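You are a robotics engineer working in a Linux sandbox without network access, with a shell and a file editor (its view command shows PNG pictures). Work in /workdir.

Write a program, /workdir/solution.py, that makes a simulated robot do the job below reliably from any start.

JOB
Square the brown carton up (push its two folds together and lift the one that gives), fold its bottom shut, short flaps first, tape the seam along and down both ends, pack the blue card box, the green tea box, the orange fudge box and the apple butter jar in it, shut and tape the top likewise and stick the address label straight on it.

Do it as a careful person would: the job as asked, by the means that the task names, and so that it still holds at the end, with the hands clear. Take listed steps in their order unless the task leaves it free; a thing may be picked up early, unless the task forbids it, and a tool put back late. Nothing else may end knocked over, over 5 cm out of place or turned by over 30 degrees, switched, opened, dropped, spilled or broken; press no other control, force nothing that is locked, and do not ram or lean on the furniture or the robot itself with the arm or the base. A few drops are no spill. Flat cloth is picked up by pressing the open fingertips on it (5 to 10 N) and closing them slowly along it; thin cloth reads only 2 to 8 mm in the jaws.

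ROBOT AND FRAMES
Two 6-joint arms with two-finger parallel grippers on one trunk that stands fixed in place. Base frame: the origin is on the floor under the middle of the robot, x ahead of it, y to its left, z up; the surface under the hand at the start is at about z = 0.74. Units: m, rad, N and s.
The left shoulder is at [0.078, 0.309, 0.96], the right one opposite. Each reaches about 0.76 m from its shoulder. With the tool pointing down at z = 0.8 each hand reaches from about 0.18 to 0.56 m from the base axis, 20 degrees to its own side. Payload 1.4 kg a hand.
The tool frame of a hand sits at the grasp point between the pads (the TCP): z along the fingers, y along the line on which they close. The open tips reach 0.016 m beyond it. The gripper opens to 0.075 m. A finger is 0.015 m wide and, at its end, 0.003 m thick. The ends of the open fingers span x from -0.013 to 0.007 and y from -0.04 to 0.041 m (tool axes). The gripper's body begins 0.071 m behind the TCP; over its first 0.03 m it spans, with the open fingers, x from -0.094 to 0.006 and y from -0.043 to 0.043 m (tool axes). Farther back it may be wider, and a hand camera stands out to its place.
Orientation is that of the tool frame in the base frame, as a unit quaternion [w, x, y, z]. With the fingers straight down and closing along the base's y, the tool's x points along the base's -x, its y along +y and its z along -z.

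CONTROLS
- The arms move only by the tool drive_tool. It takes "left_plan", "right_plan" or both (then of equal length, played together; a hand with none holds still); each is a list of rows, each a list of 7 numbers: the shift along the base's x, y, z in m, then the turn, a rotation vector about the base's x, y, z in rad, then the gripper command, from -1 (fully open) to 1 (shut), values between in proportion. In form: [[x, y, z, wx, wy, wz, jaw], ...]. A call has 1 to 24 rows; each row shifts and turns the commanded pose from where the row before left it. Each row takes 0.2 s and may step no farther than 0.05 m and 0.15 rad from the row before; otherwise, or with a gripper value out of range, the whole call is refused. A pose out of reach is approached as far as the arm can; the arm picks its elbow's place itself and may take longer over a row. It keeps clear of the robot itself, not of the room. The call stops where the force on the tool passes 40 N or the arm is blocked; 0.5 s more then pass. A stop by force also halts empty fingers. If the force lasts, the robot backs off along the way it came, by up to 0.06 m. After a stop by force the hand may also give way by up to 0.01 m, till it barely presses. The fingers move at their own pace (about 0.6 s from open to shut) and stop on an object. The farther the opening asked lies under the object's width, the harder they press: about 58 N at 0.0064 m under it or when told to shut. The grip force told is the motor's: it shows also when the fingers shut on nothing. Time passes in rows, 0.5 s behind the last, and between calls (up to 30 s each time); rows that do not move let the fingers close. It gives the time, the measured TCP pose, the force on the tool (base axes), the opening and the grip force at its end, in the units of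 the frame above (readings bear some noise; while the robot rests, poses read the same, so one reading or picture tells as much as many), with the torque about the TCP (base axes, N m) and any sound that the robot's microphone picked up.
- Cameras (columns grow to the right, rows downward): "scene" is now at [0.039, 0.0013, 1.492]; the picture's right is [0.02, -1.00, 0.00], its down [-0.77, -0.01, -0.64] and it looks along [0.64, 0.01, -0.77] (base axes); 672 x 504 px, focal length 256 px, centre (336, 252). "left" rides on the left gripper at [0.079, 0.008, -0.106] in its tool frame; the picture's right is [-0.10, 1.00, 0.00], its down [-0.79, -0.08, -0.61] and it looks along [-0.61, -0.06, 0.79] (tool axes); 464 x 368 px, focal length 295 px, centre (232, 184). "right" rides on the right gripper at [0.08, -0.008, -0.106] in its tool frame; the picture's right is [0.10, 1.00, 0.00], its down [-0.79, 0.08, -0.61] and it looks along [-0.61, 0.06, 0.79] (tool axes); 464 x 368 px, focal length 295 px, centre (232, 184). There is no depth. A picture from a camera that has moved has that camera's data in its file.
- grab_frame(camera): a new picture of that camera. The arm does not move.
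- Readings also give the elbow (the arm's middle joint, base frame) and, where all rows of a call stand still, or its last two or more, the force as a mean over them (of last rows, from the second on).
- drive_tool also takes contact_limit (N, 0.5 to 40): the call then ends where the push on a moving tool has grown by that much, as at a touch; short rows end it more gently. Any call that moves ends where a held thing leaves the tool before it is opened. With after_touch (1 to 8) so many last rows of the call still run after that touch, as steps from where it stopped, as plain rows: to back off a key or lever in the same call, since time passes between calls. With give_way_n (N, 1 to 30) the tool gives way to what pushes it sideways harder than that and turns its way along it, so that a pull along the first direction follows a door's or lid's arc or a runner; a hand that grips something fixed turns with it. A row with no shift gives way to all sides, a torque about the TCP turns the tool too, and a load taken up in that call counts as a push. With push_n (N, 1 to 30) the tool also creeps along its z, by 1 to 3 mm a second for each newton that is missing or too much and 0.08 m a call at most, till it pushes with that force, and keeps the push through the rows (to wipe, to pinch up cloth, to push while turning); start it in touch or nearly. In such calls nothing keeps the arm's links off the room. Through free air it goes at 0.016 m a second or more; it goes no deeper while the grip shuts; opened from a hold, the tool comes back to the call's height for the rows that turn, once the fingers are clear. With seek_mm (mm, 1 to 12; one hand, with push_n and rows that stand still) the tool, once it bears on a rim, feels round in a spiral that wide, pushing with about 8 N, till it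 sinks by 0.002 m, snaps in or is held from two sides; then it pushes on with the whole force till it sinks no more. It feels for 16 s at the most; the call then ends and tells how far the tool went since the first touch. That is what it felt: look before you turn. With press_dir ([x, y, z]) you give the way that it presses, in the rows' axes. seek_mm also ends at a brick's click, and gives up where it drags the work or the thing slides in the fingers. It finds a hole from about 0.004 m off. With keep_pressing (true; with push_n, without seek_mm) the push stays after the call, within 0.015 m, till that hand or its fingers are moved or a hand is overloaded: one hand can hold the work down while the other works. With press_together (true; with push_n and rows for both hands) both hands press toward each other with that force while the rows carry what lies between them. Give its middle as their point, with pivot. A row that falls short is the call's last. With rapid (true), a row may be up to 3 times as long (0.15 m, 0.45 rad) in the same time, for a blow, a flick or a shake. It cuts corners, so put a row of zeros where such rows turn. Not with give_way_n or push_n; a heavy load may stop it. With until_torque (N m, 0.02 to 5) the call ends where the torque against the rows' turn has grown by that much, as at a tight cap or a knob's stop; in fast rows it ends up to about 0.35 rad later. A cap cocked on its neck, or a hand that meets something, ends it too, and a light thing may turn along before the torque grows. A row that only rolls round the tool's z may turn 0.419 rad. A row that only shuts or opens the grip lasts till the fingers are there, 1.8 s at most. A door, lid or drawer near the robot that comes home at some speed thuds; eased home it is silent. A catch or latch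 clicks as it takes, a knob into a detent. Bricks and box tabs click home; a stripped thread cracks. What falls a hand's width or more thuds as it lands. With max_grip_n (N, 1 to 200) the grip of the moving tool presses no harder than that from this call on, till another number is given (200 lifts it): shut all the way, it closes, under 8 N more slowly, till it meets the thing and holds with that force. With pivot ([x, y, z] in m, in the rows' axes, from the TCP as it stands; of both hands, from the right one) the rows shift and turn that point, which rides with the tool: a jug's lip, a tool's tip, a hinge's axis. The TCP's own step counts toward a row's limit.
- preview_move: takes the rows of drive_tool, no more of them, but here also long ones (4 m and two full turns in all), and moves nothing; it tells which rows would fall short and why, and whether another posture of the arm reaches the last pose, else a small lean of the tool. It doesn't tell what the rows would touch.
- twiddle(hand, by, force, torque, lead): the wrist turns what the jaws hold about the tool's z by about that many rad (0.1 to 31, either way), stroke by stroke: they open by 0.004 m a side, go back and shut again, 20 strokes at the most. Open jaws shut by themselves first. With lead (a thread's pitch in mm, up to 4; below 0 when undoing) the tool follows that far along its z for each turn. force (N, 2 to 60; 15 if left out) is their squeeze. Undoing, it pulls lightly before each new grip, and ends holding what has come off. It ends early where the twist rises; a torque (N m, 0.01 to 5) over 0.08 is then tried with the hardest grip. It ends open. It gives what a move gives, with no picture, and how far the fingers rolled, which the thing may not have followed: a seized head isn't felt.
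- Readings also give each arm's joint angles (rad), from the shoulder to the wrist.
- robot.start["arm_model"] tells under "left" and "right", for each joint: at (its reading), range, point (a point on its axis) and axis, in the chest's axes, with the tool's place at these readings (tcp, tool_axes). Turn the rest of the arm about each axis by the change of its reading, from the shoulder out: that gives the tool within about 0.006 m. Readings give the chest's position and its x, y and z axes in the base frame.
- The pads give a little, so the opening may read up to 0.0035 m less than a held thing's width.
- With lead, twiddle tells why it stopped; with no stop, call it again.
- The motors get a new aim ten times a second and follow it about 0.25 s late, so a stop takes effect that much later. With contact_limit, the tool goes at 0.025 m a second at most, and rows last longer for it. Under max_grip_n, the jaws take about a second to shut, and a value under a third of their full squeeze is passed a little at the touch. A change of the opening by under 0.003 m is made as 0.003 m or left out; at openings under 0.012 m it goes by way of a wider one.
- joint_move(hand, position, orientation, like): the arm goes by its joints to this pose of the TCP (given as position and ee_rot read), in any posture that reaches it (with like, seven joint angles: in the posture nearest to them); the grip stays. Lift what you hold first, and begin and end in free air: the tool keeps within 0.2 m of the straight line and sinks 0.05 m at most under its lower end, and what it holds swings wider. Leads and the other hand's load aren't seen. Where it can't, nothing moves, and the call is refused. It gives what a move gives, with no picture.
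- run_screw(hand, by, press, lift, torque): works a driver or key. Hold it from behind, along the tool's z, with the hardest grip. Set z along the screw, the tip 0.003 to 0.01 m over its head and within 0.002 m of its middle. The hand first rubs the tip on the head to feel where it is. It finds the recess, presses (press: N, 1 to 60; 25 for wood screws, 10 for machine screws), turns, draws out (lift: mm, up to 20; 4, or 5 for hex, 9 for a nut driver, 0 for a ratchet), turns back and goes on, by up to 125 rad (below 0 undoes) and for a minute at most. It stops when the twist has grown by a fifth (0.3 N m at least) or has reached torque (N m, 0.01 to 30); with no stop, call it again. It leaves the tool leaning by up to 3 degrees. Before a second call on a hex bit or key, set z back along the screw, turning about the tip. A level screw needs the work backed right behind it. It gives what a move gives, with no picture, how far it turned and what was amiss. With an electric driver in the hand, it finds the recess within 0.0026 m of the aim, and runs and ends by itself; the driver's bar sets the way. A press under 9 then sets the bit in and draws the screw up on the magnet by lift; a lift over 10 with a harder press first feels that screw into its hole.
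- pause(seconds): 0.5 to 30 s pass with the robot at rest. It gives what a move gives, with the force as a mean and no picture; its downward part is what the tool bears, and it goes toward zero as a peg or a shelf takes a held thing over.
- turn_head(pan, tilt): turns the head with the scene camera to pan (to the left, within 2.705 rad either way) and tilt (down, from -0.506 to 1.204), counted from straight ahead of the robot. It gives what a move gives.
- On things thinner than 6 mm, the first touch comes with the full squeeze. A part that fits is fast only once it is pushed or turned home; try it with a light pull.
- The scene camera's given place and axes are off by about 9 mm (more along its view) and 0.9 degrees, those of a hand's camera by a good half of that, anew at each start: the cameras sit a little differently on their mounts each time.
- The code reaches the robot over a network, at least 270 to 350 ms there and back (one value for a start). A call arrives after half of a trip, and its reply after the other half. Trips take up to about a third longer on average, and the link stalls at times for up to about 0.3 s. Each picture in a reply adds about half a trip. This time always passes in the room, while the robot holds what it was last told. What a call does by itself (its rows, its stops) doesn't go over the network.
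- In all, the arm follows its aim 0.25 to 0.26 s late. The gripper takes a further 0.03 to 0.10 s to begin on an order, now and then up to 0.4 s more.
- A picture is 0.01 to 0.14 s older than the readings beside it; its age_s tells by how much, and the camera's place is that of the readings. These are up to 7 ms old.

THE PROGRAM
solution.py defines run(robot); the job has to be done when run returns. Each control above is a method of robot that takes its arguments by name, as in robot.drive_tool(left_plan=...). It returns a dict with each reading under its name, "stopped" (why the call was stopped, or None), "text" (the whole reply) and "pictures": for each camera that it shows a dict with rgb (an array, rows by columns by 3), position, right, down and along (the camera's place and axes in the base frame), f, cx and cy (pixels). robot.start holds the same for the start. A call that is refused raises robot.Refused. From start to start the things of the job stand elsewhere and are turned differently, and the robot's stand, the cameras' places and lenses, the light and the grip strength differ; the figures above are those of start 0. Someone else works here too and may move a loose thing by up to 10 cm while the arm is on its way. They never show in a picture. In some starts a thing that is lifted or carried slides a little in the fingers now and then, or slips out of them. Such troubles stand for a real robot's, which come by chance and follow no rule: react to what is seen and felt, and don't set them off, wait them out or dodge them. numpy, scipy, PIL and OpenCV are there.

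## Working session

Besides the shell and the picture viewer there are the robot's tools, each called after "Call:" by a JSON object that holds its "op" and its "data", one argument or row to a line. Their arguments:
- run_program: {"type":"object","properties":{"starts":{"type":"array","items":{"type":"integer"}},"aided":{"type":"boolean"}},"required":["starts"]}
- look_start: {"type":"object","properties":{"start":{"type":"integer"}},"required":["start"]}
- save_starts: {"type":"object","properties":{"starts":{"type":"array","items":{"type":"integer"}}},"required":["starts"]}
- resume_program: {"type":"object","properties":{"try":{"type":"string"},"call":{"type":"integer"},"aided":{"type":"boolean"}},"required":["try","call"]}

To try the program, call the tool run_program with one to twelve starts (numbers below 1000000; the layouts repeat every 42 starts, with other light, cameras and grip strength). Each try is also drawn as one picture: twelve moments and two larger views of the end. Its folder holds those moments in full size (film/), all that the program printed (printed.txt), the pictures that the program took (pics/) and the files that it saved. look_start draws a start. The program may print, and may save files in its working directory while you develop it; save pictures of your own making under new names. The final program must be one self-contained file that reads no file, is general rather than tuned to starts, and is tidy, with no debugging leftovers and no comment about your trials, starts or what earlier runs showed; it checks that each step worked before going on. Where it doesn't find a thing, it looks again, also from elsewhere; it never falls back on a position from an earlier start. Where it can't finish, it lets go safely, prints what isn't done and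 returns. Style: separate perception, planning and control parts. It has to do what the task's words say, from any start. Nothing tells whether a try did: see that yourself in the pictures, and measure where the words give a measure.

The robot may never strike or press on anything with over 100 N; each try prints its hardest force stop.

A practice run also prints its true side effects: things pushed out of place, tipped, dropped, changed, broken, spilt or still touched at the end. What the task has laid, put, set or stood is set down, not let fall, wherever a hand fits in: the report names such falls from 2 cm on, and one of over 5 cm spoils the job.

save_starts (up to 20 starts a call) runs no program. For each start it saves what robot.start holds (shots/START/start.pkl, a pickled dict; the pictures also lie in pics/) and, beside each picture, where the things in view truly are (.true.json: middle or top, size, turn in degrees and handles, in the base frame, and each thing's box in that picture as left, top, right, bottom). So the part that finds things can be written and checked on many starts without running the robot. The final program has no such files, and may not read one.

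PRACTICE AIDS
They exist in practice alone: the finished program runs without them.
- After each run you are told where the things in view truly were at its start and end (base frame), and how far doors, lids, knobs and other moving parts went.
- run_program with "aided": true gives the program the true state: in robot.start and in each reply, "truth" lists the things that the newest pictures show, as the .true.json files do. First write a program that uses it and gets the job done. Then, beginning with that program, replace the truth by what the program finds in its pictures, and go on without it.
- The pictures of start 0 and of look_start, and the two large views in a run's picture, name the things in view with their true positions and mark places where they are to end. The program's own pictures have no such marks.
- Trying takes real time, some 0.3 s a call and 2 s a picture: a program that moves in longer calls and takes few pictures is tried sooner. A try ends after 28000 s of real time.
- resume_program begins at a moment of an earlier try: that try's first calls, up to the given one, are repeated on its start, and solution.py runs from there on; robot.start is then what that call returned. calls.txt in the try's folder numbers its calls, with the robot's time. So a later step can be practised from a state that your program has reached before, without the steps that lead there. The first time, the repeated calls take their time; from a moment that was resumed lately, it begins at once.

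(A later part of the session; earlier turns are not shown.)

View /workdir/v/b.png

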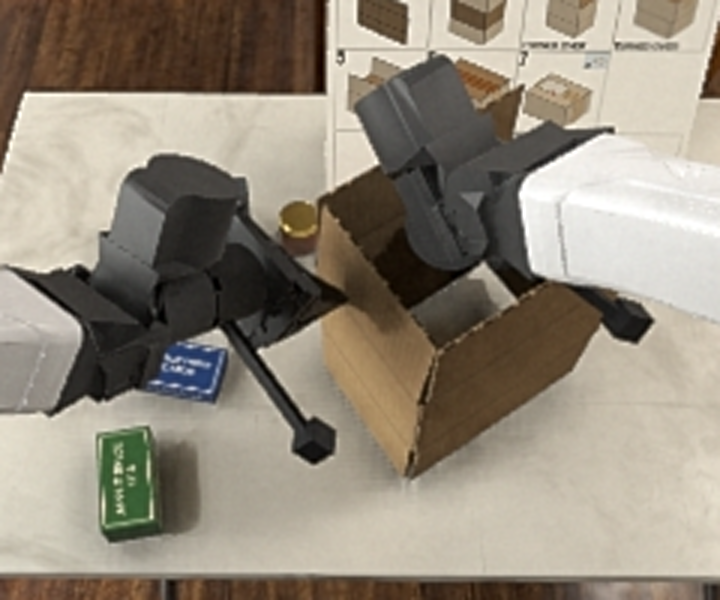

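```bash
cd /workdir
python - <<'E'
p='src/60_scripts.py'; s=open(p).read()
s=s.replace('''    blade, back = cosd(angles) * UP - sind(angles) * outward, cosd(angles) * outward + sind(angles) * UP
    moment = (0.12 + 0.1 * np.radians(angles)) * (1 if short else 1.3) * ramp(angles, -6, 8)
    return hinge + along * np.abs(np.cross(outward, UP)) + lever * blade + clear * back, -force * moment / lever * back
''','''    blade, back = cosd(angles) * UP - sind(angles) * outward, cosd(angles) * outward + sind(angles) * UP
    moment = (0.12 + 0.1 * np.radians(angles)) * (1 if short else 1.3) * ramp(angles, -3, 12)
    push = force * moment / lever * (0.15 * ramp(angles, 90, 60) * blade - back)    # lest the tip slide to the hinge
    return hinge + along * np.abs(np.cross(outward, UP)) + lever * blade + clear * back, push
''')
open(p,'w').write(s)
p='src/80_job.py'; s=open(p).read()
s=s.replace('''        driver.follow(left_fold, step=0.012, every=3, steer=[LEFT], guard=0.025)
''','''        brace = replace(driver.key[RIGHT], pushes=-left_fold.pushes * (1, 1, 0))
        driver.follow(left_fold, brace, step=0.014, every=1, steer=ARMS, guard=0.025)
''')
s=s.replace("driver.follow(right_fold, step=0.012, every=3,","driver.follow(right_fold, step=0.014, every=1,")
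s=s.replace("driver.follow(near_fold, step=0.012, every=3,","driver.follow(near_fold, step=0.014, every=1,")
s=s.replace("driver.follow(far_fold, step=0.012, every=3,","driver.follow(far_fold, step=0.014, every=1,")
open(p,'w').write(s)
E
python build.py e_job.py 064 "fold the b" "PEEK='stand,fold,tape'" "FINE='fold'" "STOP='tape the bottom'"
```

```text
resume 064_start19 call 133 88193
```

Call:
{"op": "resume_program", "data": {
  "try": "064_start19",
  "call": 133,
  "aided": true
}}

```text
start 19: the program ran to its end; ended at 506 s after 161 calls; force stops 0; side effects: care carton left bottom is still touched; care carton front bottom is still touched; picture: runs/066_start19/film.png
truly, at the start (base frame, m): blue card box middle [0.434, 0.144, 0.75], turned -100.0 degrees; brown carton inside top [0.404, -0.172, 0.823], turned -87.0 degrees; green tea box middle [0.302, 0.18, 0.759], turned 10.0 degrees; orange fudge box middle [0.436, 0.259, 0.755], turned 123.0 degrees; apple butter jar middle [0.615, 0.021, 0.764], turned 136.0 degrees; address label middle [0.565, 0.14, 0.815], turned -90.0 degrees; brown carton left bottom flap middle [0.36, -0.144, 0.748], turned to 0.0 degrees (shut 90.0, open 0.0); brown carton front bottom flap middle [0.358, -0.174, 0.742], turned to 0.0 degrees (shut 90.0, open 0.0); brown carton left wall middle [0.447, -0.14, 0.748], turned to 2.0 degrees (shut 90.0, open 0.0); brown carton back bottom flap middle [0.364, -0.334, 0.751], turned to 0.0 degrees (shut 90.0, open 0.0); brown carton back wall middle [0.456, -0.33, 0.751], turned to 178.0 degrees (shut 90.0, open 0.0); brown carton left top flap middle [0.535, -0.136, 0.748], turned to 0.0 degrees (shut 90.0, open 0.0); brown carton front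 top flap middle [0.54, -0.166, 0.742], turned to 0.0 degrees (shut 90.0, open 0.0); brown carton back top flap middle [0.547, -0.326, 0.751], turned to 0.0 degrees (shut 90.0, open 0.0); red tape gun middle [0.434, -0.536, 0.769], turned 10.0 degrees; leaflet middle [0.759, -0.22, 0.873], turned -90.0 degrees
truly, at the end (base frame, m): brown carton middle [0.434, -0.121, 0.872], turned -26.0 degrees; blue card box middle [0.434, 0.144, 0.75], turned -100.0 degrees; green tea box middle [0.302, 0.18, 0.759], turned 10.0 degrees; orange fudge box middle [0.436, 0.259, 0.755], turned 123.0 degrees; brown carton left bottom flap middle [0.396, -0.012, 0.889], turned to 136.0 degrees (shut 90.0, open 0.0); brown carton front bottom flap middle [0.433, -0.122, 0.963], turned to -3.1 degrees (shut 90.0, open 0.0); brown carton left wall middle [0.37, 0.001, 0.871], turned to 88.6 degrees (shut 90.0, open 0.0); brown carton left top flap middle [0.371, 0.0, 0.784], turned to 1.2 degrees (shut 90.0, open 0.0); brown carton back bottom flap middle [0.508, 0.026, 0.963], turned to -0.5 degrees (shut 90.0, open 0.0); brown carton right bottom flap middle [0.536, -0.078, 0.925], turned to 80.6 degrees (shut 90.0, open 0.0); brown carton front top flap middle [0.435, -0.121, 0.78], turned to 0.7 degrees (shut 90.0, open 0.0); brown carton right wall middle [0.572, -0.096, 0.872], turned to 88.6 degrees (shut 90.0, open 0.0); brown carton right top flap middle [0.572, -0.097, 0.785], turned to 0.0 degrees (shut 90.0, open 0.0); label feeder middle [0.591, 0.14, 0.777], turned -90.0 degrees; leaflet middle [0.759, -0.22, 0.873], turned -90.0 degrees
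truly, parts that move: brown carton left bottom flap turns from 90 (shut) to 0 (open) degrees: 0 at the start, 0 to 136 on the way, 136 at the end; brown carton front bottom flap turns from 90 (shut) to 0 (open) degrees: 0 at the start, -3.1 to 12.7 on the way, -3.1 at the end; brown carton left wall turns from 90 (shut) to 0 (open) degrees: 2 at the start, 2 to 89 on the way, 88.6 at the end; brown carton back bottom flap turns from 90 (shut) to 0 (open) degrees: 0 at the start, -0.6 to 1.2 on the way, -0.5 at the end; brown carton back wall turns from 90 (shut) to 0 (open) degrees: 178 at the start, 91.8 to 178 on the way, 91.9 at the end; brown carton left top flap turns from 90 (shut) to 0 (open) degrees: 0 at the start, 0 to 2.8 on the way, 1.2 at the end; brown carton front top flap turns from 90 (shut) to 0 (open) degrees: 0 at the start, -3.7 to 1.2 on the way, 0.7 at the end; brown carton back top flap turns from 90 (shut) to 0 (open) degrees: 0 at the start, 0 to 17.9 on the way, 7.6 at the end
37 up s88 [-2 82 -1 100] 
   213 - r[-1,3,-15] 443 -115 37 up s88 [-2 86 -1 99] 
   215 - r[-8,4,10] 442 -116 38 up s88 [-2 131 -1 99] 
   217 - r[-14,5,-7] 442 -116 38 up s88 [-2 135 -1 99] 
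   218 bend r[-14,5,-7] 442 -116 38 up s88 [-2 135 -1 99] 
   221 - r[-3,-19,0] 441 -117 38 up s88 [-2 98 -1 99] 
   222 right_out r[-3,-19,0] 441 -117 38 up s88 [-2 98 -1 99] 
 c 441 -117 38 up s88 [-2 92 -1 99] 
   226 - r[0,-1,-2] 441 -117 38 up s88 [-2 92 -1 99] 
   227 near_in r[0,-1,-2] 441 -117 38 up s88 [-2 91 -1 99] 
   229 - r[2,-2,1] 441 -117 38 up s88 [-2 82 -1 99] 
   231 - r[-2,1,-2] 441 -117 38 up s88 [-0 81 -1 99] 
   233 - r[-2,1,-2] 441 -117 38 up s88 [8 81 -1 99] 
   235 - r[0,1,-3] 443 -116 39 up s88 [12 81 -1 99] 
   237 - r[3,0,3] 450 -111 40 up s88 [12 81 -0 99] 
   239 - r[5,0,4] 457 -107 42 up s88 [12 81 -0 99] 
   241 - r[9,-1,8] 463 -102 43 up s88 [11 81 -0 100] 
   243 - r[11,0,8] 470 -97 46 up s88 [9 81 -0 100] 
   245 - r[11,1,11] 477 -91 50 up s88 [5 81 -0 100] 
   247 - r[14,1,9] 479 -89 52 up s88 [3 81 -0 100] 
   249 - r[14,-1,11] 480 -87 53 up s88 [2 81 -0 100] 
   250 near_fold r[14,-1,11] 480 -87 53 up s88 [2 81 -0 100] 
   252 - r[15,-2,12] 480 -86 53 up s88 [2 81 -0 100] 
   253 near_hold r[15,-2,12] 481 -87 53 up s88 [2 81 -0 100] 
   255 - l[-6,7,-13] 482 -84 54 up s88 [2 81 -0 94] res4
   257 - l[0,0,1] 486 -78 52 up s88 [2 81 -0 59] 
   258 left_out l[0,0,1] 486 -78 52 up s88 [2 81 -0 59] 
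 c 486 -77 52 up s88 [2 81 -0 59] 
   262 - l[1,-1,-1] 486 -77 52 up s88 [2 81 -0 59] 
   263 far_in l[1,-1,-1] 486 -77 52 up s88 [2 81 -0 59] 
   265 - l[0,-1,3] 486 -77 52 up s88 [2 81 -0 59] 
   267 - l[3,0,0] 486 -77 52 up s88 [2 81 -0 59] 
   269 - l[18,0,3] 486 -77 52 up s88 [2 81 -0 59] 
   271 - l[12,-3,8] 486 -77 52 up s88 [2 81 -0 59] 
   273 - l[8,-4,7] 486 -77 52 up s88 [2 81 -0 59] 
   275 - l[4,-6,9] 486 -77 52 up s88 [2 81 -0 59] 
   277 - l[1,-7,9] 486 -77 52 up s88 [2 81 -0 59] 
   279 - l[-2,-7,8] 486 -77 52 up s88 [2 81 -0 59] 
   281 - l[-7,-5,4] 486 -77 52 up s88 [2 81 -0 66] 
   283 - l[-10,-2,1] 486 -77 52 up s88 [2 81 -0 74] 
   285 - l[-12,-2,-4] 486 -77 52 up s88 [2 81 -0 81] 
   286 far_fold l[-12,-2,-4] 486 -77 52 up s88 [2 81 -0 81] 
   288 - l[-8,-20,31] 471 -49 64 up s89 [-3 81 -0 136] 
   289 hold l[-8,-20,31] 471 -49 64 up s89 [-3 81 -0 136] 
   291 - r[11,-2,10] 471 -48 64 up s89 [-3 81 -0 136] 
   293 - r[2,-1,2] 471 -48 64 up s89 [-3 81 -0 136] 
   294 near_out r[2,-1,2] 471 -48 64 up s89 [-3 81 -0 136]
```

```bash
cd /workdir && head -42 runs/066_start19/printed.txt | tail -33
```

```text
   150 - r[-2,-2,-1] 432 -113 38 up s87 [-0 31 1 1] 
   152 - r[0,-2,0] 432 -113 38 up s87 [-0 0 0 1] 
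   153 turn r[0,-2,0] 432 -113 38 up s87 [-0 0 0 1] 
 C 432 -113 38 up s87 [-0 45 0 1]  ~ -4,-3,-0 
   157 - l[-1,-1,-2] 432 -114 38 up s87 [-0 45 0 1] 
   158 left_in l[-1,-1,-2] 432 -114 38 up s87 [-0 45 0 1] 
   161 - l[1,-2,4] r[0,-1,0] 432 -114 38 up s87 [-0 45 0 1] 
   163 - l[0,1,-2] r[-1,-2,0] 432 -114 38 up s87 [-0 45 0 4] 
   165 - l[0,-1,0] r[-1,-2,2] 432 -114 38 up s87 [-0 45 0 9] 
   167 - l[0,-4,6] r[1,3,0] 434 -120 37 up s87 [-0 45 0 11] 
   169 - l[-2,-5,7] r[3,5,0] 435 -124 36 up s87 [-0 45 -0 18] 
   171 - l[0,-2,3] r[4,5,0] 435 -126 36 up s87 [-0 45 -0 30] 
   173 - l[1,-1,2] r[3,5,0] 435 -125 36 up s86 [-0 45 -0 42] 
   175 - l[1,0,1] r[2,4,0] 435 -125 36 up s86 [-1 45 -1 54] 
   177 - l[1,0,-1] r[2,4,0] 435 -125 36 up s86 [-2 45 -1 64] 
   179 - l[1,0,-4] r[3,4,0] 435 -125 36 up s87 [-2 45 -1 71] 
   181 - l[-1,2,-4] r[3,4,-1] 436 -124 36 up s87 [-2 45 -1 82] res5
   182 left_fold l[-1,2,-4] r[3,4,-1] 436 -124 36 up s87 [-2 45 -1 82] res5
   184 - l[2,-6,15] 435 -120 36 up s88 [-2 45 -1 101] res4
   185 left_hold l[2,-6,15] 435 -120 36 up s88 [-2 45 -1 101] res4
   187 - r[-6,-20,2] 435 -120 36 up s88 [-2 27 -1 100] res4
   188 let_go r[-6,-20,2] 435 -120 36 up s88 [-2 27 -1 100] res4
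   191 - r[2,-1,1] 435 -120 36 up s88 [-2 27 -1 100] 
   192 right_in r[2,-1,1] 435 -120 36 up s88 [-2 27 -1 100] 
   194 - r[0,-1,1] 435 -120 36 up s88 [-2 27 -1 100] 
   196 - r[1,2,1] 435 -121 36 up s88 [-2 29 -1 100] 
   198 - r[2,1,1] 435 -120 36 up s88 [-2 38 -1 100] 
   200 - r[2,0,3] 435 -120 36 up s88 [-2 47 -1 100] 
   202 - r[4,1,4] 435 -120 36 up s88 [-2 55 -1 100] 
   204 - r[5,2,3] 435 -120 36 up s88 [-2 62 -1 100] 
   206 - r[5,4,0] 435 -120 36 up s88 [-2 68 -1 100] 
   208 - r[6,3,1] 436 -120 36 up s88 [-2 77 -1 100] 
   210 - r[3,5,-1] 438 -119 37 up s88 [-2 82 -1 100] 
```

```bash
cd /workdir && ls runs/037*/; tail -25 runs/037*/printed.txt | cut -c1-170; grep -n "def shorts" -A32 s2.py | cut -c1-200
```

```text
calls.pkl
calls.txt
film
film.png
log.pkl
pics
printed.txt
solution.py
   BOX [ 432 -148  871] top [ 0. -0. -1.] left [0.05 1.   0.  ] 10 lbf=107 lw=88 rbf=108 rw=88
150s l tip [442 -63 874]  push [ 3.5  5.8 -7.3] g0.0
150s r tip [ 433 -232  866]  push [ 1.7 -5.1 -6.2] g0.0
   BOX [ 433 -147  871] top [-0.  0. -1.] left [ 0.05  1.   -0.  ] 10 lbf=160 lw=87 rbf=161 rw=87
   BOX [ 438 -147  871] top [ 0. -0. -1.] left [ 0.03  1.   -0.  ] 10 lbf=104 lw=87 rbf=104 rw=87
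162s l tip [ 432  -36 1035] err [-3  2  2] 0.8deg push [ 1.  -1.2 -1.1] g0.0
162s r tip [ 423 -257 1031] err [-2  0 -1] 2.5deg push [-0.9  0.3  0.6] g0.0
   BOX [ 438 -147  871] top [ 0. -0. -1.] left [ 0.03  1.   -0.  ] 10 lbf=104 lw=87 rbf=104 rw=87
   BOX [ 438 -147  871] top [ 0. -0. -1.] left [ 0.03  1.   -0.  ] 10 lbf=104 lw=87 rbf=104 rw=87
167s l tip [ 328 -112 1035] err [-1  1  3] 0.8deg push [ 1.2 -1.9 -1.2] g0.0
167s r tip [ 539 -149 1028] err [2 1 1] 2.3deg push [0.5 0.  0.2] g0.0
168s l tip [ 334 -142  991] err [-2  2  7] 1.0deg push [ 2.1 -3.3 -2.6] g0.0
168s r tip [ 544 -148  985] err [4 2 1] 2.2deg push [ 0.1 -0.1  0.3] g0.0
171s l tip [ 362 -143  969]  push [ 7.2 -3.9 -3.8] g0.0
171s r tip [ 505 -153  979]  push [-4.6  0.4  0. ] g0.0
   BOX [ 441 -148  871] top [ 0.  0. -1.] left [0.19 0.98 0.  ] 10 bbf=28 fbf=11 lbf=96 lw=87 rbf=97 rw=87
174s l tip [ 369 -148  949]  push [10.2 -6.9 -8.4] g0.0
174s r tip [ 499 -153  971]  push [-7.5  0.4 -2.4] g0.0
   BOX [ 449 -150  871] top [ 0.  0. -1.] left [0.19 0.98 0.  ] 10 bbf=44 fbf=16 ftf=-3 lbf=96 lw=87 rbf=97 rw=87
176s l tip [ 396 -119  876]  push [ 2.  -3.  -3.5] g0.0
176s r tip [ 443 -156  909]  push [ 0.6  1.2 -2.9] g0.0
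   BOX [ 486 -161  871] top [-0. -0. -1.] left [ 0.49  0.87 -0.  ] 10 bbf=35 fbf=2 lbf=96 lw=89 rbf=97 rw=89
188s l tip [ 397 -119  952] err [-1  1  3] 0.5deg push [ 1.9 -2.8 -1.8] g0.0
188s r tip [ 443 -152  978] err [-1  3 -2] 2.5deg push [0.1 0.1 1.1] g0.0
   BOX [ 480 -162  871] top [-0. -0. -1.] left [ 0.49  0.87 -0.  ] 10 bbf=34 fbf=2 lbf=96 lw=89 rbf=97 rw=89
19:def shorts(b,end=150,r=.06):
20-    c,W=stand_pose(b)
21-    def tip(h,th,off=.005,F=0):
22-        sg=1 if h==L else -1; a=np.radians(th)
23-        t=T(c+W@V(.02*min(1,max(th,0)/90),sg*(.1117-r*np.sin(a)+off*np.cos(a)),-.004+r*np.cos(a)+off*np.sin(a)),W@Ry(-15)@Rx(-sg*np.interp(th,[0,90,150],[50,38,20]))@Rz(-sg*90)@DOWN,1)
24-        return b.ff(h,t,W@V(0,-sg*np.cos(a),-np.sin(a))*F)
25-    for h,sg in((L,1),(Rr,-1)): b.go(h,*T(c+W@V(0,sg*.15,.11),tip(h,0)[1],1),quiet=1)
26-    b.go2(tip(L,0,.02),tip(Rr,0,.02))
27-    for ths in(range(-5,91,5),range(95,end+1,5)):
28-        b.rows({h:b.path(h,[tip(h,t,F=np.interp(t,[0,20,150],[0,2.5,8])) for t in ths],n=1) for h in ARM}); b.show(L); b.show(Rr); box_pose(b)
29-    b.note(b.robot.pause(seconds=6))
30-    b.rows({h:b.path(h,[tip(h,t) for t in range(end,60,-10)],n=1) for h in ARM}); box_pose(b)
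31-    b.go2(*[T(c+W@V(0,sg*.11,.11),tip(h,0)[1],1) for h,sg in((L,1),(Rr,-1))]); box_pose(b)
32-def longs(b):
33-    c,W=stand_pose(b)
34-    RR={L:W@Ry(-30)@Rx(-45)@Rz(-90)@DOWN,Rr:W@Ry(-22)@Rx(40)@Rz(70)@DOWN}
35-    def tip(h,th,r=.06,off=.005):
36-        sg=-1 if h==L else 1; a=np.radians(th)
37-        return T(c+W@V(sg*(.0817-r*np.sin(a)+off*np.cos(a)),sg*.006*np.cos(a)-sg*.02*np.sin(a)**2,r*np.cos(a)+off*np.sin(a)),RR[h],1),W@V(-sg*np.cos(a),0,-np.sin(a))*np.interp(th,[-5,5,90],[0,2.8,6
38-    b.go2(T(c+W@V(-.11,.03,.11),RR[L],1),T(c+W@V(.10,0,.10),RR[Rr],1))
39-    b.go2(tip(L,0,.04,.02)[0],tip(Rr,0,off=.02)[0])
40-    b.go(L,*b.ff(L,tip(L,0,.04,.003)[0],W@V(1,0,0)),step=.005)
41-    b.follow({Rr:[tip(Rr,t) for t in range(-10,91,5)]},every=3,log=True); box_pose(b)
42-    b.go(Rr,*b.ff(Rr,tip(Rr,90)[0],V(0,0,-12)),step=.005)
43-    b.go(L,*tip(L,0,.066,.012)[0],step=.01)
44-    b.follow({L:[tip(L,t,.064) for t in range(-10,91,5)]},every=3,log=True); box_pose(b); b.show(L); b.show(Rr)
45-    b.note(b.robot.pause(seconds=10))
46-    b.go2(*[(b.p(h)+[0,0,.07],RR[h]) for h in(L,Rr)],step=.01); box_pose(b)
```

```bash
cd /workdir && cat dv.py | head -40; cat > near.py <<'E'
"""near.py RUN n.. : hands against the true carton at the logged pictures"""
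import sys,core
from dv import *
from core import *
core.ROBOT=None
for e in logs(sys.argv[1]):
    if str(e['n']) not in sys.argv[2:]: continue
    S=loads(e['state'])
    for a,x in zip(ARMS,S['errors']): a.errors=x
    c,res=true_carton({t['name']:t for t in e['truth']},S['scene'].carton); print(e['n'],brief(c),'res %.0f'%(res*1000))
    for a in ARMS:
        q=joints(e,a); ce,ra=a.balls(q,e[a.name+'_finger_gap']); p,R=a.chain(q)[:2]; o=[]
        for nm,b in zip('N R F L n r f l'.split(),c.boxes()):
            d=b.distance(ce)-ra
            if d.min()<.006: o.append('%s%.0f@%s'%(nm,d.min()*1000,np.int32(HAND[d.argmin(),:3]*1000) if d.argmin()<len(HAND) else 'arm'))
        print(' ',a.name[0],np.int32(1000*c.rim.local(p+R@TIP)),'z',(c.rim.axes.T@R[:,2]*100).astype(int),'x',(c.rim.axes.T@R[:,0]*100).astype(int),*o,'F',np.int32(c.rim.axes.T@e[a.name+'_force']))
E
python near.py 066 181 184 210 213 215 217 235 239
```

```text
import pickle,glob,cv2,numpy as np
def logs(run,start='*'):
    for d in sorted(glob.glob(f'/workdir/runs/{run}_start{start}'),key=lambda d:int(d.split('start')[1])):
        try: L=pickle.load(open(d+'/log.pkl','rb'))
        except FileNotFoundError: continue
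        for e in L: e['pic']['rgb']=cv2.imdecode(e['pic']['rgb'],1); e['T']={t['name']:t for t in e.get('truth') or []}
        yield int(d.split('start')[1]),L
def mont(ims,c,name='a'):
    ims=list(ims)
    while len(ims)%c: ims.append(ims[0]*0)
    cv2.imwrite(f'/workdir/v/{name}.png',np.vstack([np.hstack(ims[i:i+c]) for i in range(0,len(ims),c)])[...,::-1])
def pose(e,a):
    from core import Frame,V,Rotation
    w,x,y,z=e[a.name+'_ee_rot']; return Frame(V(*e[a.name+'_position']),Rotation.from_quat([x,y,z,w]).as_matrix())
def joints(e,a): return np.array(e[a.name+'_joint angles'])[[0,1,3,4,5,6]]
np.set_printoptions(precision=1,suppress=True,linewidth=200)
def view_of(e):
    """the view and state that the program had at a logged picture"""
    import core as c
    c.ROBOT=None; S=c.loads(e['state']); cam=c.Camera.of(e['pic']); C=c.Calibration(); C.unknowns=S['unknowns']
    for a,x in zip(c.ARMS,S['errors']): a.errors=x
    if e['camera']=='scene':
        v=c.View(C.camera(cam),e['pic']['rgb']); v.hidden|=v.mask([c.PLATFORM.corners()],2)
        for a in c.ARMS: v.hide(*a.balls(joints(e,a),e[a.name+'_finger_gap'],S['key'][a].held))
    else:
        a=c.LEFT if e['camera']=='left' else c.RIGHT; read=pose(e,a); true=c.Frame(*a.chain(joints(e,a))[:2])
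        v=c.View(c.replace(cam,origin=true.place(read.local(cam.origin)),axes=true.axes@read.axes.T@cam.axes),e['pic']['rgb'])
        x,r=a.balls(joints(e,a),e[a.name+'_finger_gap']); v.hide(x[:len(c.HAND)-5],r[:len(c.HAND)-5]-.004)
    return v,S['scene']
def overlay(v,rgb,things,z=2,dim=True):
    im=cv2.resize(rgb,None,fx=z,fy=z,interpolation=cv2.INTER_CUBIC)
    if dim: m=cv2.resize(np.uint8(v.hidden),None,fx=z,fy=z)>0; im[m]=im[m]//2+np.uint8([0,0,60])
    for t,col in things:
        for h in (t.hulls() if t else []): cv2.polylines(im,[cv2.convexHull(np.int32((v.project(h)+.5)*z*16-8))],True,col,1,cv2.LINE_AA,4)
    return imTraceback (most recent call last):
  File "/workdir/near.py", line 7, in <module>
    if str(e['n']) not in sys.argv[2:]: continue
           ~^^^^^
TypeError: tuple indices must be integers or slices, not str
```

```bash
cd /workdir && sed -i 's/^for e in logs(sys.argv\[1\]):/for e in next(logs(sys.argv[1]))[1]:/' near.py && python near.py 066 181 184 210 213 215 217 235 239
```

```text
181 436 -124 36 up s87 [-2 45 -1 82] res 5
  l [23 69  4] z [ 22 -90 -36] x [-96 -14 -23] L5@[ -4   5 -22] l-2@[ 0  1 13] F [0 4 3]
  r [-11 -62  33] z [ 38 -70 -59] x [-92 -26 -28] r-4@[-2 -3 -3] F [ 0 -4  0]
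184 435 -120 36 up s88 [-2 45 -1 101] res 4
  l [ 19  71 -17] z [ 21 -87 -42] x [-96 -12 -23] L-8@[ -4   5 -22] l-12@[ -4   5 -22] F [ 0  2 17]
  r [-11 -63  33] z [ 39 -69 -59] x [-91 -26 -28] r-5@[-2 -3 -3] F [ 0 -3  0]
210 438 -119 37 up s88 [-2 82 -1 100] res 1
  l [ 19  71 -17] z [ 21 -87 -42] x [-96 -12 -23] L-8@[ -4   5 -22] l-11@[ -4   5 -22] F [ 1  0 16]
  r [  8 -52   2] z [ 36  25 -89] x [-21 -91 -34] r-5@[ 0  1 13] F [ 0 -4  6]
213 443 -115 37 up s88 [-2 86 -1 99] res 1
  l [ 19  70 -17] z [ 22 -87 -42] x [-96 -12 -23] L-7@[ -4   5 -22] l-12@[ -4   5 -22] F [ 2 -1 16]
  r [  8 -53  -2] z [ 37  23 -89] x [-22 -91 -32] r-6@[ 0 -1 13] F [-1 -1 11]
215 442 -116 38 up s88 [-2 131 -1 99] res 1
  l [ 19  70 -17] z [ 20 -88 -42] x [-96 -10 -23] L-8@[ -4   5 -22] l-12@[ -4   5 -22] F [ 0  0 16]
  r [ 19 -61 -45] z [ 33  21 -91] x [-24 -92 -30] r-2@[ 0  1 13] F [-1  0  1]
217 442 -116 38 up s88 [-2 135 -1 99] res 0
  l [ 18  70 -17] z [ 19 -88 -42] x [-96 -10 -23] L-7@[ -4   5 -22] l-12@[ -4   5 -22] F [ 0  0 16]
  r [ 27 -74 -40] z [ 35  17 -91] x [-24 -92 -27] r-4@[ 0  1 13] F [-2  3  2]
235 443 -116 39 up s88 [12 81 -1 99] res 1
  l [ 17  70 -17] z [ 19 -88 -42] x [-96  -9 -23] L-8@[ -4   5 -22] l-12@[ -4   5 -22] F [ 0 -1 16]
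  r [-73   8  60] z [ 55  32 -76] x [-24 -81 -52] n0@[ 0 -1 13] F [-4  0  1]
239 457 -107 42 up s88 [12 81 -0 99] res 3
  l [ 17  71 -18] z [ 19 -88 -41] x [-96  -8 -25] L-9@[ -4   5 -22] l-10@[ -4   5 -22] F [ 1 -2 15]
  r [-75  14  45] z [ 54  30 -77] x [-30 -79 -52] n-0@[ 0 -1 13] F [-6  0  1]
```

```bash
cd /workdir && python - <<'E'
from dv import *
for e in next(logs('066'))[1]:
    if e['n'] in (158,181,184,210,213,217,231,233,235,237,239,243,249,252,257,285,288,293):
        print(e['n'],[round(e['T'].get('brown carton %s top flap'%s,{}).get('now',99),1) for s in('front','back','left','right')],np.int32(e['left_force']),np.int32(e['right_force']))
E
grep -h "top flap" runs/05[01]*/*.txt | head -3; tail -8 runs/049*/printed.txt | cut -c1-200; tail -4 runs/051*/printed.txt | cut -c1-200; grep -n "def hold_flaps" -A14 s*.py | cut -c1-220
```

```text
158 [1.2, 0.3, -0.0, 0.0] [0 0 2] [1 0 0]
181 [1.2, 2.8, -0.0, 0.0] [-3  3  3] [ 2 -3  0]
184 [1.0, 2.7, -0.0, 0.0] [-1  2 17] [ 2 -2  0]
210 [-0.3, 3.7, -0.0, 0.0] [ 0  1 16] [ 2 -3  6]
213 [-3.7, 7.1, -0.0, 0.0] [ 2  0 16] [ 0 -2 11]
217 [-1.3, 5.3, -0.0, 0.0] [ 0  0 16] [-4  0  2]
231 [-0.1, 4.1, -0.0, 0.0] [ 0  0 17] [3 0 2]
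233 [-0.1, 4.1, -0.0, 0.0] [ 0  0 16] [-5 -2 -3]
235 [-0.9, 5.3, -0.0, 0.0] [ 1  0 16] [-3 -3  1]
237 [-1.5, 8.8, -0.0, 0.0] [ 0  1 16] [-3 -4  0]
239 [-1.9, 12.3, -0.0, 0.0] [ 2  0 15] [-4 -4  1]
243 [-2.1, 17.3, -0.0, 0.0] [ 3  1 15] [-5 -5  4]
249 [-1.9, 17.9, 2.8, 0.0] [ 4  2 15] [-5 -3  0]
252 [-1.9, 17.9, 2.8, 0.0] [ 4  1 15] [ 0 -4 10]
257 [-1.6, 7.6, 1.3, 0.0] [ 1  0 -3] [0 0 3]
285 [-1.5, 99, 1.3, 0.0] [1 0 3] [-3 -2  1]
288 [0.7, 99, 1.2, 0.0] [-2  2  7] [ 0 -1  1]
293 [0.7, 99, 1.2, 0.0] [1 1 8] [-1  0 -1]
318s l tip [420 -65 923] err [  9 -35 100] 16.7deg push [ -0.2  -3.4 -21.8] g0.0
[-14  17] ; [-1 18] rip; [12 19] ; [26 19] rip; [38 18] rip; [52 17] ; [67 16] rip; [82 14] ; [94 12] rip; [100  11] ; X [ 1.9 -1.5 -0. ]
   BOX [ 405 -154  871] top [-0.  0. -1.] left [-0.59  0.81  0.  ] 7 bbf=90 fbf=90 lbf=96 lw=90
   true [ 2 74 14] el 53 w [-1.    0.04 -0.01]
[110  11] rip; [125  11] ; [137  12] ; [142   7] ; [152  -2] ; [149  -9] rip; [148 -16] ; [147 -26] rip;   SND snap
[146 -27] snap; [147 -28] ; X [-1.9 -0.  -2.7]
   BOX [ 405 -154  871] top [-0. -0. -1.] left [-0.59  0.81 -0.  ] 7 bbf=90 fbf=90 lbf=96 lw=90
   true [ 10 126 -24] el 56 w [-1.    0.04 -0.05]
416s r tip [ 529 -205  904] err [-1  3  6] 2.3deg push [ 1.4  1.  -0.9] g75.0
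417s l tip [486   1 954] err [-1  5 -1] 0.3deg push [ 0.2 -0.5 -1. ] g74.8
417s r tip [ 533 -222  944] err [-1  2 -4] 3.2deg push [-0.1 -0.1  1.3] g75.0
   BOX [ 494 -115  824] top [-0.96 -0.27  0.  ] left [-0.27  0.96  0.  ] 9 bbf=90 fbf=90 lbf=96 lw=90
s3.py:21:def hold_flaps(b,c,W,y=.06):
s3.py-22-    R=W@Rx(-48)@Rz(-90)@DOWN; j=-.45
s3.py-23-    b.go(L,*T(c+W@V(0,y+.06,.10),R,j),quiet=1); b.go(L,*T(c+W@V(0,y,.05),R,j),quiet=1)
s3.py-24-    b.rows({L:b.path(L,[b.ff(L,T(c+W@V(0,y,z),R,j),[0,0,-F]) for z,F in((.03,3),(.015,9),(.002,17))],step=.006)}); b.show(L)
s3.py-25-def gmove(b,c,W,pts,**kw):
s3.py-26-    s=W[:,1]
s3.py-27-    b.rows({Rr:b.path(Rr,[b.ff(Rr,gun_t(c+W@V(0,y,z),gunR(s,el)),W@V(0,fy,fz),at=ROLLER) for y,z,el,fy,fz in pts],**{'step':.008,'astep':.05,**kw})})
s3.py-28-    u=W.T@(b.R(Rr)@GR.T)[:,0]
s3.py-29-    print('%.0fs roller'%b.r['time'],np.round(W.T@(roller(b)-c)*1000).astype(int),'want',pts[-1][:3],'el %.0f'%np.degrees(np.arctan2(-u[2],-u[1])),'F',np.round(W.T@b.F(Rr),1))
s3.py-30-def turn(b,to,yaw):
s3.py-31-    c,W=stand_pose(b); y0=np.degrees(np.arctan2(W[1,0],W[0,0])); RR={L:Ry(-15)@Rx(-50)@DOWN,Rr:Ry(-15)@Rx(50)@DOWN}
s3.py-32-    def hands(c,W,d,z,F=0): return [b.ff(h,T(c+W@V(0,sg*(.1135+d),z),RR[h],1),W@V(0,-sg*F,0)) for h,sg in((L,1),(Rr,-1))]
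s3.py-33-    b.go2(*hands(c,W,.05,.06)); b.go2(*hands(c,W,.02,-.06)); b.go2(*hands(c,W,0,-.06,3),step=.008)
s3.py-34-    c=V(*to,c[2]); b.go2(*hands(c,Rz(yaw),.002,-.06,3),step=.005); b.go2(*hands(c,Rz(yaw),.03,-.05)); b.go2(*hands(c,Rz(yaw),.06,.08)); box_pose(b)
s3.py-35-def true_roller(b):
```

```bash
cd /workdir && python - <<'E'
import pickle,glob
for r in ('039','044','046','049','050','051','052'):
    d=glob.glob('runs/%s*'%r)[0]
    try: L=pickle.load(open(d+'/log.pkl','rb'))
    except Exception as e: print(r,e); continue
    o=[]
    for e in L:
        T=e.get('truth') if isinstance(e,dict) else None
        if T:
            T={t['name']:t for t in T}; v=[T.get('brown carton %s top flap'%s,{}).get('now') for s in('front','back')]
            if v!=[None,None] and (not o or o[-1]!=v): o.append(v)
    print(r,o[-8:])
E
```

```text
039 [[2.3, None], [3.9, None], [1.0, None]]
044 [[0.4, None]]
046 [[0.4, None], [0.7, None]]
049 [[0.9, None], [1.7, None]]
050 [[1.7, None], [1.4, None]]
051 [[1.4, 0.2], [1.3, 0.2], [1.3, 1.2], [1.3, 3.0], [1.3, 1.3], [1.3, None]]
052 [[1.3, 1.2]]
```

```bash
cd /workdir
python - <<'E'
p='src/60_scripts.py'; s=open(p).read()
s=s.replace('''        points, pushes = flap_keys(TO_RIGHT, angle, 0.055, share * (upright - 8) / 500, clear, force)
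        turn = tilted(lean + (upright - lean) * share, inward + (12 - inward) * ramp(angle, 30, 140), roll)''','''        lever = np.interp(angle, (100, 150), (0.055, 0.062))
        points, pushes = flap_keys(TO_RIGHT, angle, lever, share * (upright - 8) / 500, clear, force)
        turn = tilted(lean + (upright - lean) * share, inward + (10 - inward) * ramp(angle, 30, 140), roll)''')
s=s.replace("right(V(100, 110, 120, 130, 140, 148)),","right(np.arange(100, 157, 8)),")
s=s.replace("right(V(140, 120, 100, 80, 70), V(0.005, 0.005, 0.005, 0.005, 0.03), 0))","right(V(145, 125, 100, 80, 70), V(0.005, 0.005, 0.005, 0.005, 0.03), 0))")
s=s.replace("flap_keys(NEAR, angle, 0.06, -0.01 * ramp(angle, 30, 90), clear, force)","flap_keys(NEAR, angle, 0.063, np.interp(angle, (35, 90), (0.03, -0.01)), clear, force)")
open(p,'w').write(s)
p='src/80_job.py'; s=open(p).read()
s=s.replace('''        driver.follow(let_go, step=0.008)
''','''        driver.relax(RIGHT)
        driver.follow(let_go, step=0.008)
''')
s=s.replace('''        driver.follow(bend, step=0.012, every=2, steer=[RIGHT])
        driver.pause(5)
        driver.follow(right_out)
''','''        driver.follow(bend, step=0.014, every=1, steer=[RIGHT])
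        driver.settle(RIGHT, within=0.004, tries=3)
        driver.pause(8)
        driver.relax(RIGHT)
        driver.follow(right_out)
''')
open(p,'w').write(s)
E
python build.py; OMP_NUM_THREADS=1 timeout 500 python t_map.py close1:22,34 close2:22,34; python why.py close1:.435,-.11,34 | tail -5
```

```text
close1 yaws (22, 34) y [-0.04 -0.07 -0.1  -0.13 -0.16 -0.19 -0.22 -0.25]
0.33   9  8  8  8  8  9 11 12 |  9  9  9  8 10 12 14 r. |
0.36   9  8  8  8  9  8 10 12 |  9  8  9  9 10 11 12 14 |
0.39   9  9  8  8  9  9 10 12 |  9  9  9  9 10 11 12 14 |
0.42   9  9  9  9  9  9 10 12 | 10 10 10 10 11 12 13 13 |
0.45   9  9  9 10 10 10 11 16 | 10 10 10 11 12 12 13 14 |
0.48  10  9 10 10 10 12 16 l. | r. 14 14 14 14 14 15 20 |
0.51  r. r. 13 14 16 l. l. l. | r. r. r. r. r. r. r. r. |
0.10 s each
close2 yaws (22, 34) y [-0.04 -0.07 -0.1  -0.13 -0.16 -0.19 -0.22 -0.25]
0.33   8  8  8  8  8  9  9 11 | l# l# 14 12 11 13 13 15 |
0.36   7  8  8  8  8  8  8 10 | 10 10 10  9  9 10 11 11 |
0.39   7  8  8  8  8  9  9 10 |  9  9  9  9  9 10 11 11 |
0.42   7  8  8  8  8  9  9  9 |  8  8  9  9 10 10 10 10 |
0.45   7  8  8  8  8  9  9 10 |  8  8  9  9 10 11 11 11 |
0.48   8  8  8  8  8  9  9 11 |  9 10 10  9 10 11 11 12 |
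0.51   9  9  9  9  9 10 13 l. | 11 10 10 10 11 12 12 13 |
0.12 s each
left variant [ 12. -15.] of 9 own 1.6 margin 0.50 (ph 3) phase 2 key 0 0.011 ('touch', 4) [-0.028  0.008 -0.048]
right variant [30. 20.  8. 70.] of 12 own 1.4 margin 0.22 (ph 0) phase 2 key 7 0.011 ('touch', 2) [-0.006 -0.011 -0.06 ]
right variant [35. 20.  0.] of 33 own 0.0 margin 0.47 (ph 0) phase 2 key 0 0.056 ('touch', 1) [-0.006 -0.011 -0.06 ]
left variant [  0. -56.] of 12 own 0.4 margin 0.95 (ph 2) phase 2 key 0 0.035 ('arm', 0) [-0.079 -0.016 -0.08 ]
cost 10.2
```

```bash
cd /workdir && python build.py e_job.py 058 "square" "PEEK='fold,tape'"
```

```text
resume 058_start19 call 67 88169
```

Call:
{"op": "resume_program", "data": {
  "try": "058_start19",
  "call": 67,
  "aided": true
}}

```text
start 19: the program ran to its end; ended at 661 s after 266 calls; force stops 0; side effects: none; picture: runs/067_start19/film.png
truly, at the start (base frame, m): blue card box middle [0.434, 0.144, 0.75], turned -100.0 degrees; brown carton inside top [0.404, -0.172, 0.823], turned -87.0 degrees; green tea box middle [0.302, 0.18, 0.759], turned 10.0 degrees; orange fudge box middle [0.436, 0.259, 0.755], turned 123.0 degrees; apple butter jar middle [0.615, 0.021, 0.764], turned 136.0 degrees; address label middle [0.565, 0.14, 0.815], turned -90.0 degrees; brown carton left bottom flap middle [0.36, -0.144, 0.748], turned to 0.0 degrees (shut 90.0, open 0.0); brown carton front bottom flap middle [0.358, -0.174, 0.742], turned to 0.0 degrees (shut 90.0, open 0.0); brown carton left wall middle [0.447, -0.14, 0.748], turned to 2.0 degrees (shut 90.0, open 0.0); brown carton back bottom flap middle [0.364, -0.334, 0.751], turned to 0.0 degrees (shut 90.0, open 0.0); brown carton back wall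 middle [0.456, -0.33, 0.751], turned to 178.0 degrees (shut 90.0, open 0.0); brown carton left top flap middle [0.535, -0.136, 0.748], turned to 0.0 degrees (shut 90.0, open 0.0); brown carton front top flap middle [0.54, -0.166, 0.742], turned to 0.0 degrees (shut 90.0, open 0.0); brown carton back top flap middle [0.547, -0.326, 0.751], turned to 0.0 degrees (shut 90.0, open 0.0); red tape gun middle [0.434, -0.536, 0.769], turned 10.0 degrees; leaflet middle [0.759, -0.22, 0.873], turned -90.0 degrees
truly, at the end (base frame, m): brown carton middle [0.331, -0.022, 0.905], turned -37.0 degrees; blue card box middle [0.433, 0.144, 0.75], turned -100.0 degrees; green tea box middle [0.296, 0.193, 0.759], turned 21.0 degrees; orange fudge box middle [0.436, 0.259, 0.755], turned 123.0 degrees; apple butter jar middle [0.615, 0.021, 0.764], turned 136.0 degrees; address label middle [0.565, 0.14, 0.815], turned -90.0 degrees
truly, parts that move: brown carton left bottom flap turns from 90 (shut) to 0 (open) degrees: 0 at the start, 0 to 134.8 on the way, 83.3 at the end; brown carton front bottom flap turns from 90 (shut) to 0 (open) degrees: 0 at the start, -2.9 to 14.7 on the way, -0.4 at the end; brown carton left wall turns from 90 (shut) to 0 (open) degrees: 2 at the start, 2 to 135 on the way, 87.6 at the end; brown carton back bottom flap turns from 90 (shut) to 0 (open) degrees: 0 at the start, -2 to 2 on the way, 1.1 at the end; brown carton back wall turns from 90 (shut) to 0 (open) degrees: 178 at the start, 45 to 178 on the way, 90.8 at the end; brown carton left top flap turns from 90 (shut) to 0 (open) degrees: 0 at the start, 0 to 2.9 on the way, 1.5 at the end; brown carton front top flap turns from 90 (shut) to 0 (open) degrees: 0 at the start,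 -4.3 to 1.4 on the way, -0.3 at the end; brown carton back top flap turns from 90 (shut) to 0 (open) degrees: 0 at the start, 0 to 18 on the way, 6.7 at the end
9 -118 36 up s88 [-1 148 0 99] 
   188 right_out r[0,-2,2] 439 -118 36 up s88 [-1 98 0 99] 
 c 439 -118 36 up s88 [-1 97 0 99] 
   192 near_in r[1,0,-1] 439 -118 36 up s88 [-1 97 0 99] 
   204 near_fold r[14,-3,9] 488 -82 55 up s88 [3 97 0 102] res6
   206 near_hold r[11,-1,12] 490 -79 56 up s88 [3 97 0 101] 
   209 left_out l[-2,1,1] 495 -74 56 up s88 [3 90 0 72] 
 c 495 -74 56 up s88 [3 90 0 70] 
   213 far_in l[0,0,-3] 496 -74 56 up s88 [3 90 -0 68] 
   225 far_fold l[-12,0,-4] 496 -73 56 up s88 [3 90 -0 82] 
   227 hold l[-6,-7,12] 496 -73 56 up s88 [3 90 -0 111] 
   230 near_out r[1,-1,5] 496 -72 57 up s88 [2 90 -0 122] 
# tape the bottom 230 489s
 C 496 -73 57 up s88 [2 90 -0 125]  ~ -8,-2,1 
   240 take r[1,0,1] 495 -73 57 up s88 [2 90 -0 125] 
   244 lift r[-1,-3,5] 495 -73 57 up s88 [2 90 -0 125]  roller -323,-346,-59 off 165,-104,1
   251 approach r[0,-1,-1] 495 -73 57 up s88 [2 90 -0 125]  roller 18,-137,-45 off 17,-8,8
 c 495 -73 57 up s88 [2 90 -0 125] 
   258 wall r[1,-89,-1] 427 -26 62 up s89 [1 90 -0 134]  roller 2,-128,7 off 17,-8,6
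   264 corner r[7,6,18] 427 -26 62 up s89 [1 90 -0 134]  roller -12,-205,4 off 15,-7,7
   271 first r[-1,2,33] 424 -23 62 up s89 [1 90 -0 135]  roller 3,-127,-10 off 15,-8,7
   274 . l[0,-1,3] 366 1 42 up s88 [1 72 -0 87]  roller 75,-173,-10 off 19,-1,7
   277 press l[-19,-65,107] ypr 49,84,4 foot 234,-115,159  roller 42,-208,-10 off 17,-6,7
   288 second r[-6,-9,11] ypr 49,83,-3 foot 243,-106,156  roller -16,-85,13 off 17,-8,10
   295 over r[9,29,-11] ypr 48,83,-4 foot 243,-106,157  roller -33,-90,11 off 18,-7,8
   300 down r[-18,53,-49] ypr 104,84,44 foot 262,-130,167  roller -1,-129,9 off 13,-11,15
   304 leave r[-3,3,-4] ypr 60,84,-1 foot 255,-128,158  roller -50,-312,74 off 16,-8,10
   307 . l[1,-2,13] ypr 35,89,-17 foot 253,-128,166  roller 148,-271,74 off 18,0,9
   311 . r[0,4,-8] ypr 35,89,-17 foot 253,-128,166  roller -145,-562,-153 off 184,-69,-8
   313 . r[-2,4,-5] ypr 35,89,-17 foot 253,-128,166  roller -143,-563,-152 off 184,-71,0
   317 . r[-1,-3,6] ypr 35,89,-17 foot 253,-128,166 
 C 380 43 53 up s90 [90 90 90 90] res34 ~ none 
# lay it on its side 326 650s
 C 380 43 53 up s90 [90 90 90 90] res34 ~ none 
Trying to lay it on its side: the right hand has no room for the move.
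Not done: lay it on its side; stand it upright; pack the blue card box; pack the green tea box; pack the apple butter jar; pack the orange fudge box; fold the top shut; tape the top; stick the label on; put the tape gun back.
```

```bash
cd /workdir && head -26 runs/067_start19/printed.txt | cut -c1-100; python - <<'E'
from dv import *
for n,name,r,_ in pickle.load(open('runs/067_start19/calls.pkl','rb')):
    if 192<n<204 and 'right_force' in r: print(n,np.int32(r['right_force']),np.int32(r['left_force']))
E
python near.py 067 192
```

```text
# square the carton 67 194s
 C 449 -170 3 ly s2 [0 0 0 0]  ~ -7,0,-0 
 c 449 -169 2 ly s2 [0 0 0 0] 
 c 466 -167 0 ly s18 [0 1 -0 0] 
 C 467 -170 0 ly s93 [0 0 0 0]  ~ -6,-1,-1 s93
# stand it bottom up 105 292s
 C 467 -170 0 ly s93 [0 0 0 0]  ~ -6,-0,-1 
 c 467 -170 0 ly s92 [-0 2 -0 1] 
 C 441 -106 34 up s86 [0 0 0 0]  ~ -6,3,0 s86
# fold the bottom shut 127 344s
 C 441 -106 34 up s86 [0 0 0 0]  ~ -5,3,0 
 c 440 -104 34 up s88 [-0 1 0 1] 
   134 take r[1,0,0] 440 -104 34 up s88 [-0 1 0 1] 
   137 slide r[-2,-1,-1] 435 -108 36 up s90 [-0 1 0 1] 
   141 turn r[0,-1,0] 436 -112 36 up s89 [-0 0 0 1] 
 C 436 -112 36 up s89 [-0 45 0 1]  ~ -5,-2,-0 
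   145 left_in l[0,-1,0] 436 -112 36 up s89 [-0 45 0 1] 
   157 left_fold l[1,0,-2] r[1,2,-2] 438 -122 35 up s88 [-1 45 0 83] res5
   159 left_hold l[3,-6,15] 437 -119 36 up s88 [-1 45 0 100] res4
   162 let_go r[2,1,1] 437 -118 36 up s88 [-1 27 0 100] res4
   165 right_in r[1,-1,1] 437 -118 36 up s88 [-1 27 0 100] res4
   175 right_fold r[0,5,-4] 438 -119 36 up s88 [-1 81 0 100] 
   184 bend r[-2,2,-2] 439 -118 36 up s88 [-1 148 0 99] 
   188 right_out r[0,-2,2] 439 -118 36 up s88 [-1 98 0 99] 
 c 439 -118 36 up s88 [-1 97 0 99] 
   192 near_in r[1,0,-1] 439 -118 36 up s88 [-1 97 0 99] 
193 [-1 -2 -3] [ 0 -1 16]
194 [-3 -1 -2] [ 1 -1 16]
195 [ 0 -1  1] [ 1  0 16]
196 [-5 -4 -1] [ 0  1 15]
197 [-4 -5  1] [ 2  1 16]
198 [-4 -3  1] [ 2  1 16]
199 [-1 -1  4] [ 2  2 15]
200 [-7 -5  0] [ 3  2 15]
201 [-5 -3  4] [ 2  1 15]
202 [ 0 -3  4] [ 3  1 16]
203 [-3 -2  3] [ 3  1 14]
192 439 -118 36 up s88 [-1 97 0 99] res 0
  l [ 22  70 -17] z [ 18 -88 -42] x [-96  -9 -22] L-7@[ -4   5 -22] l-11@[ -4   5 -22] F [ 0 -1 16]
  r [-102   38   62] z [ 54  33 -76] x [-24 -81 -52] F [ 0 -1  0]
```

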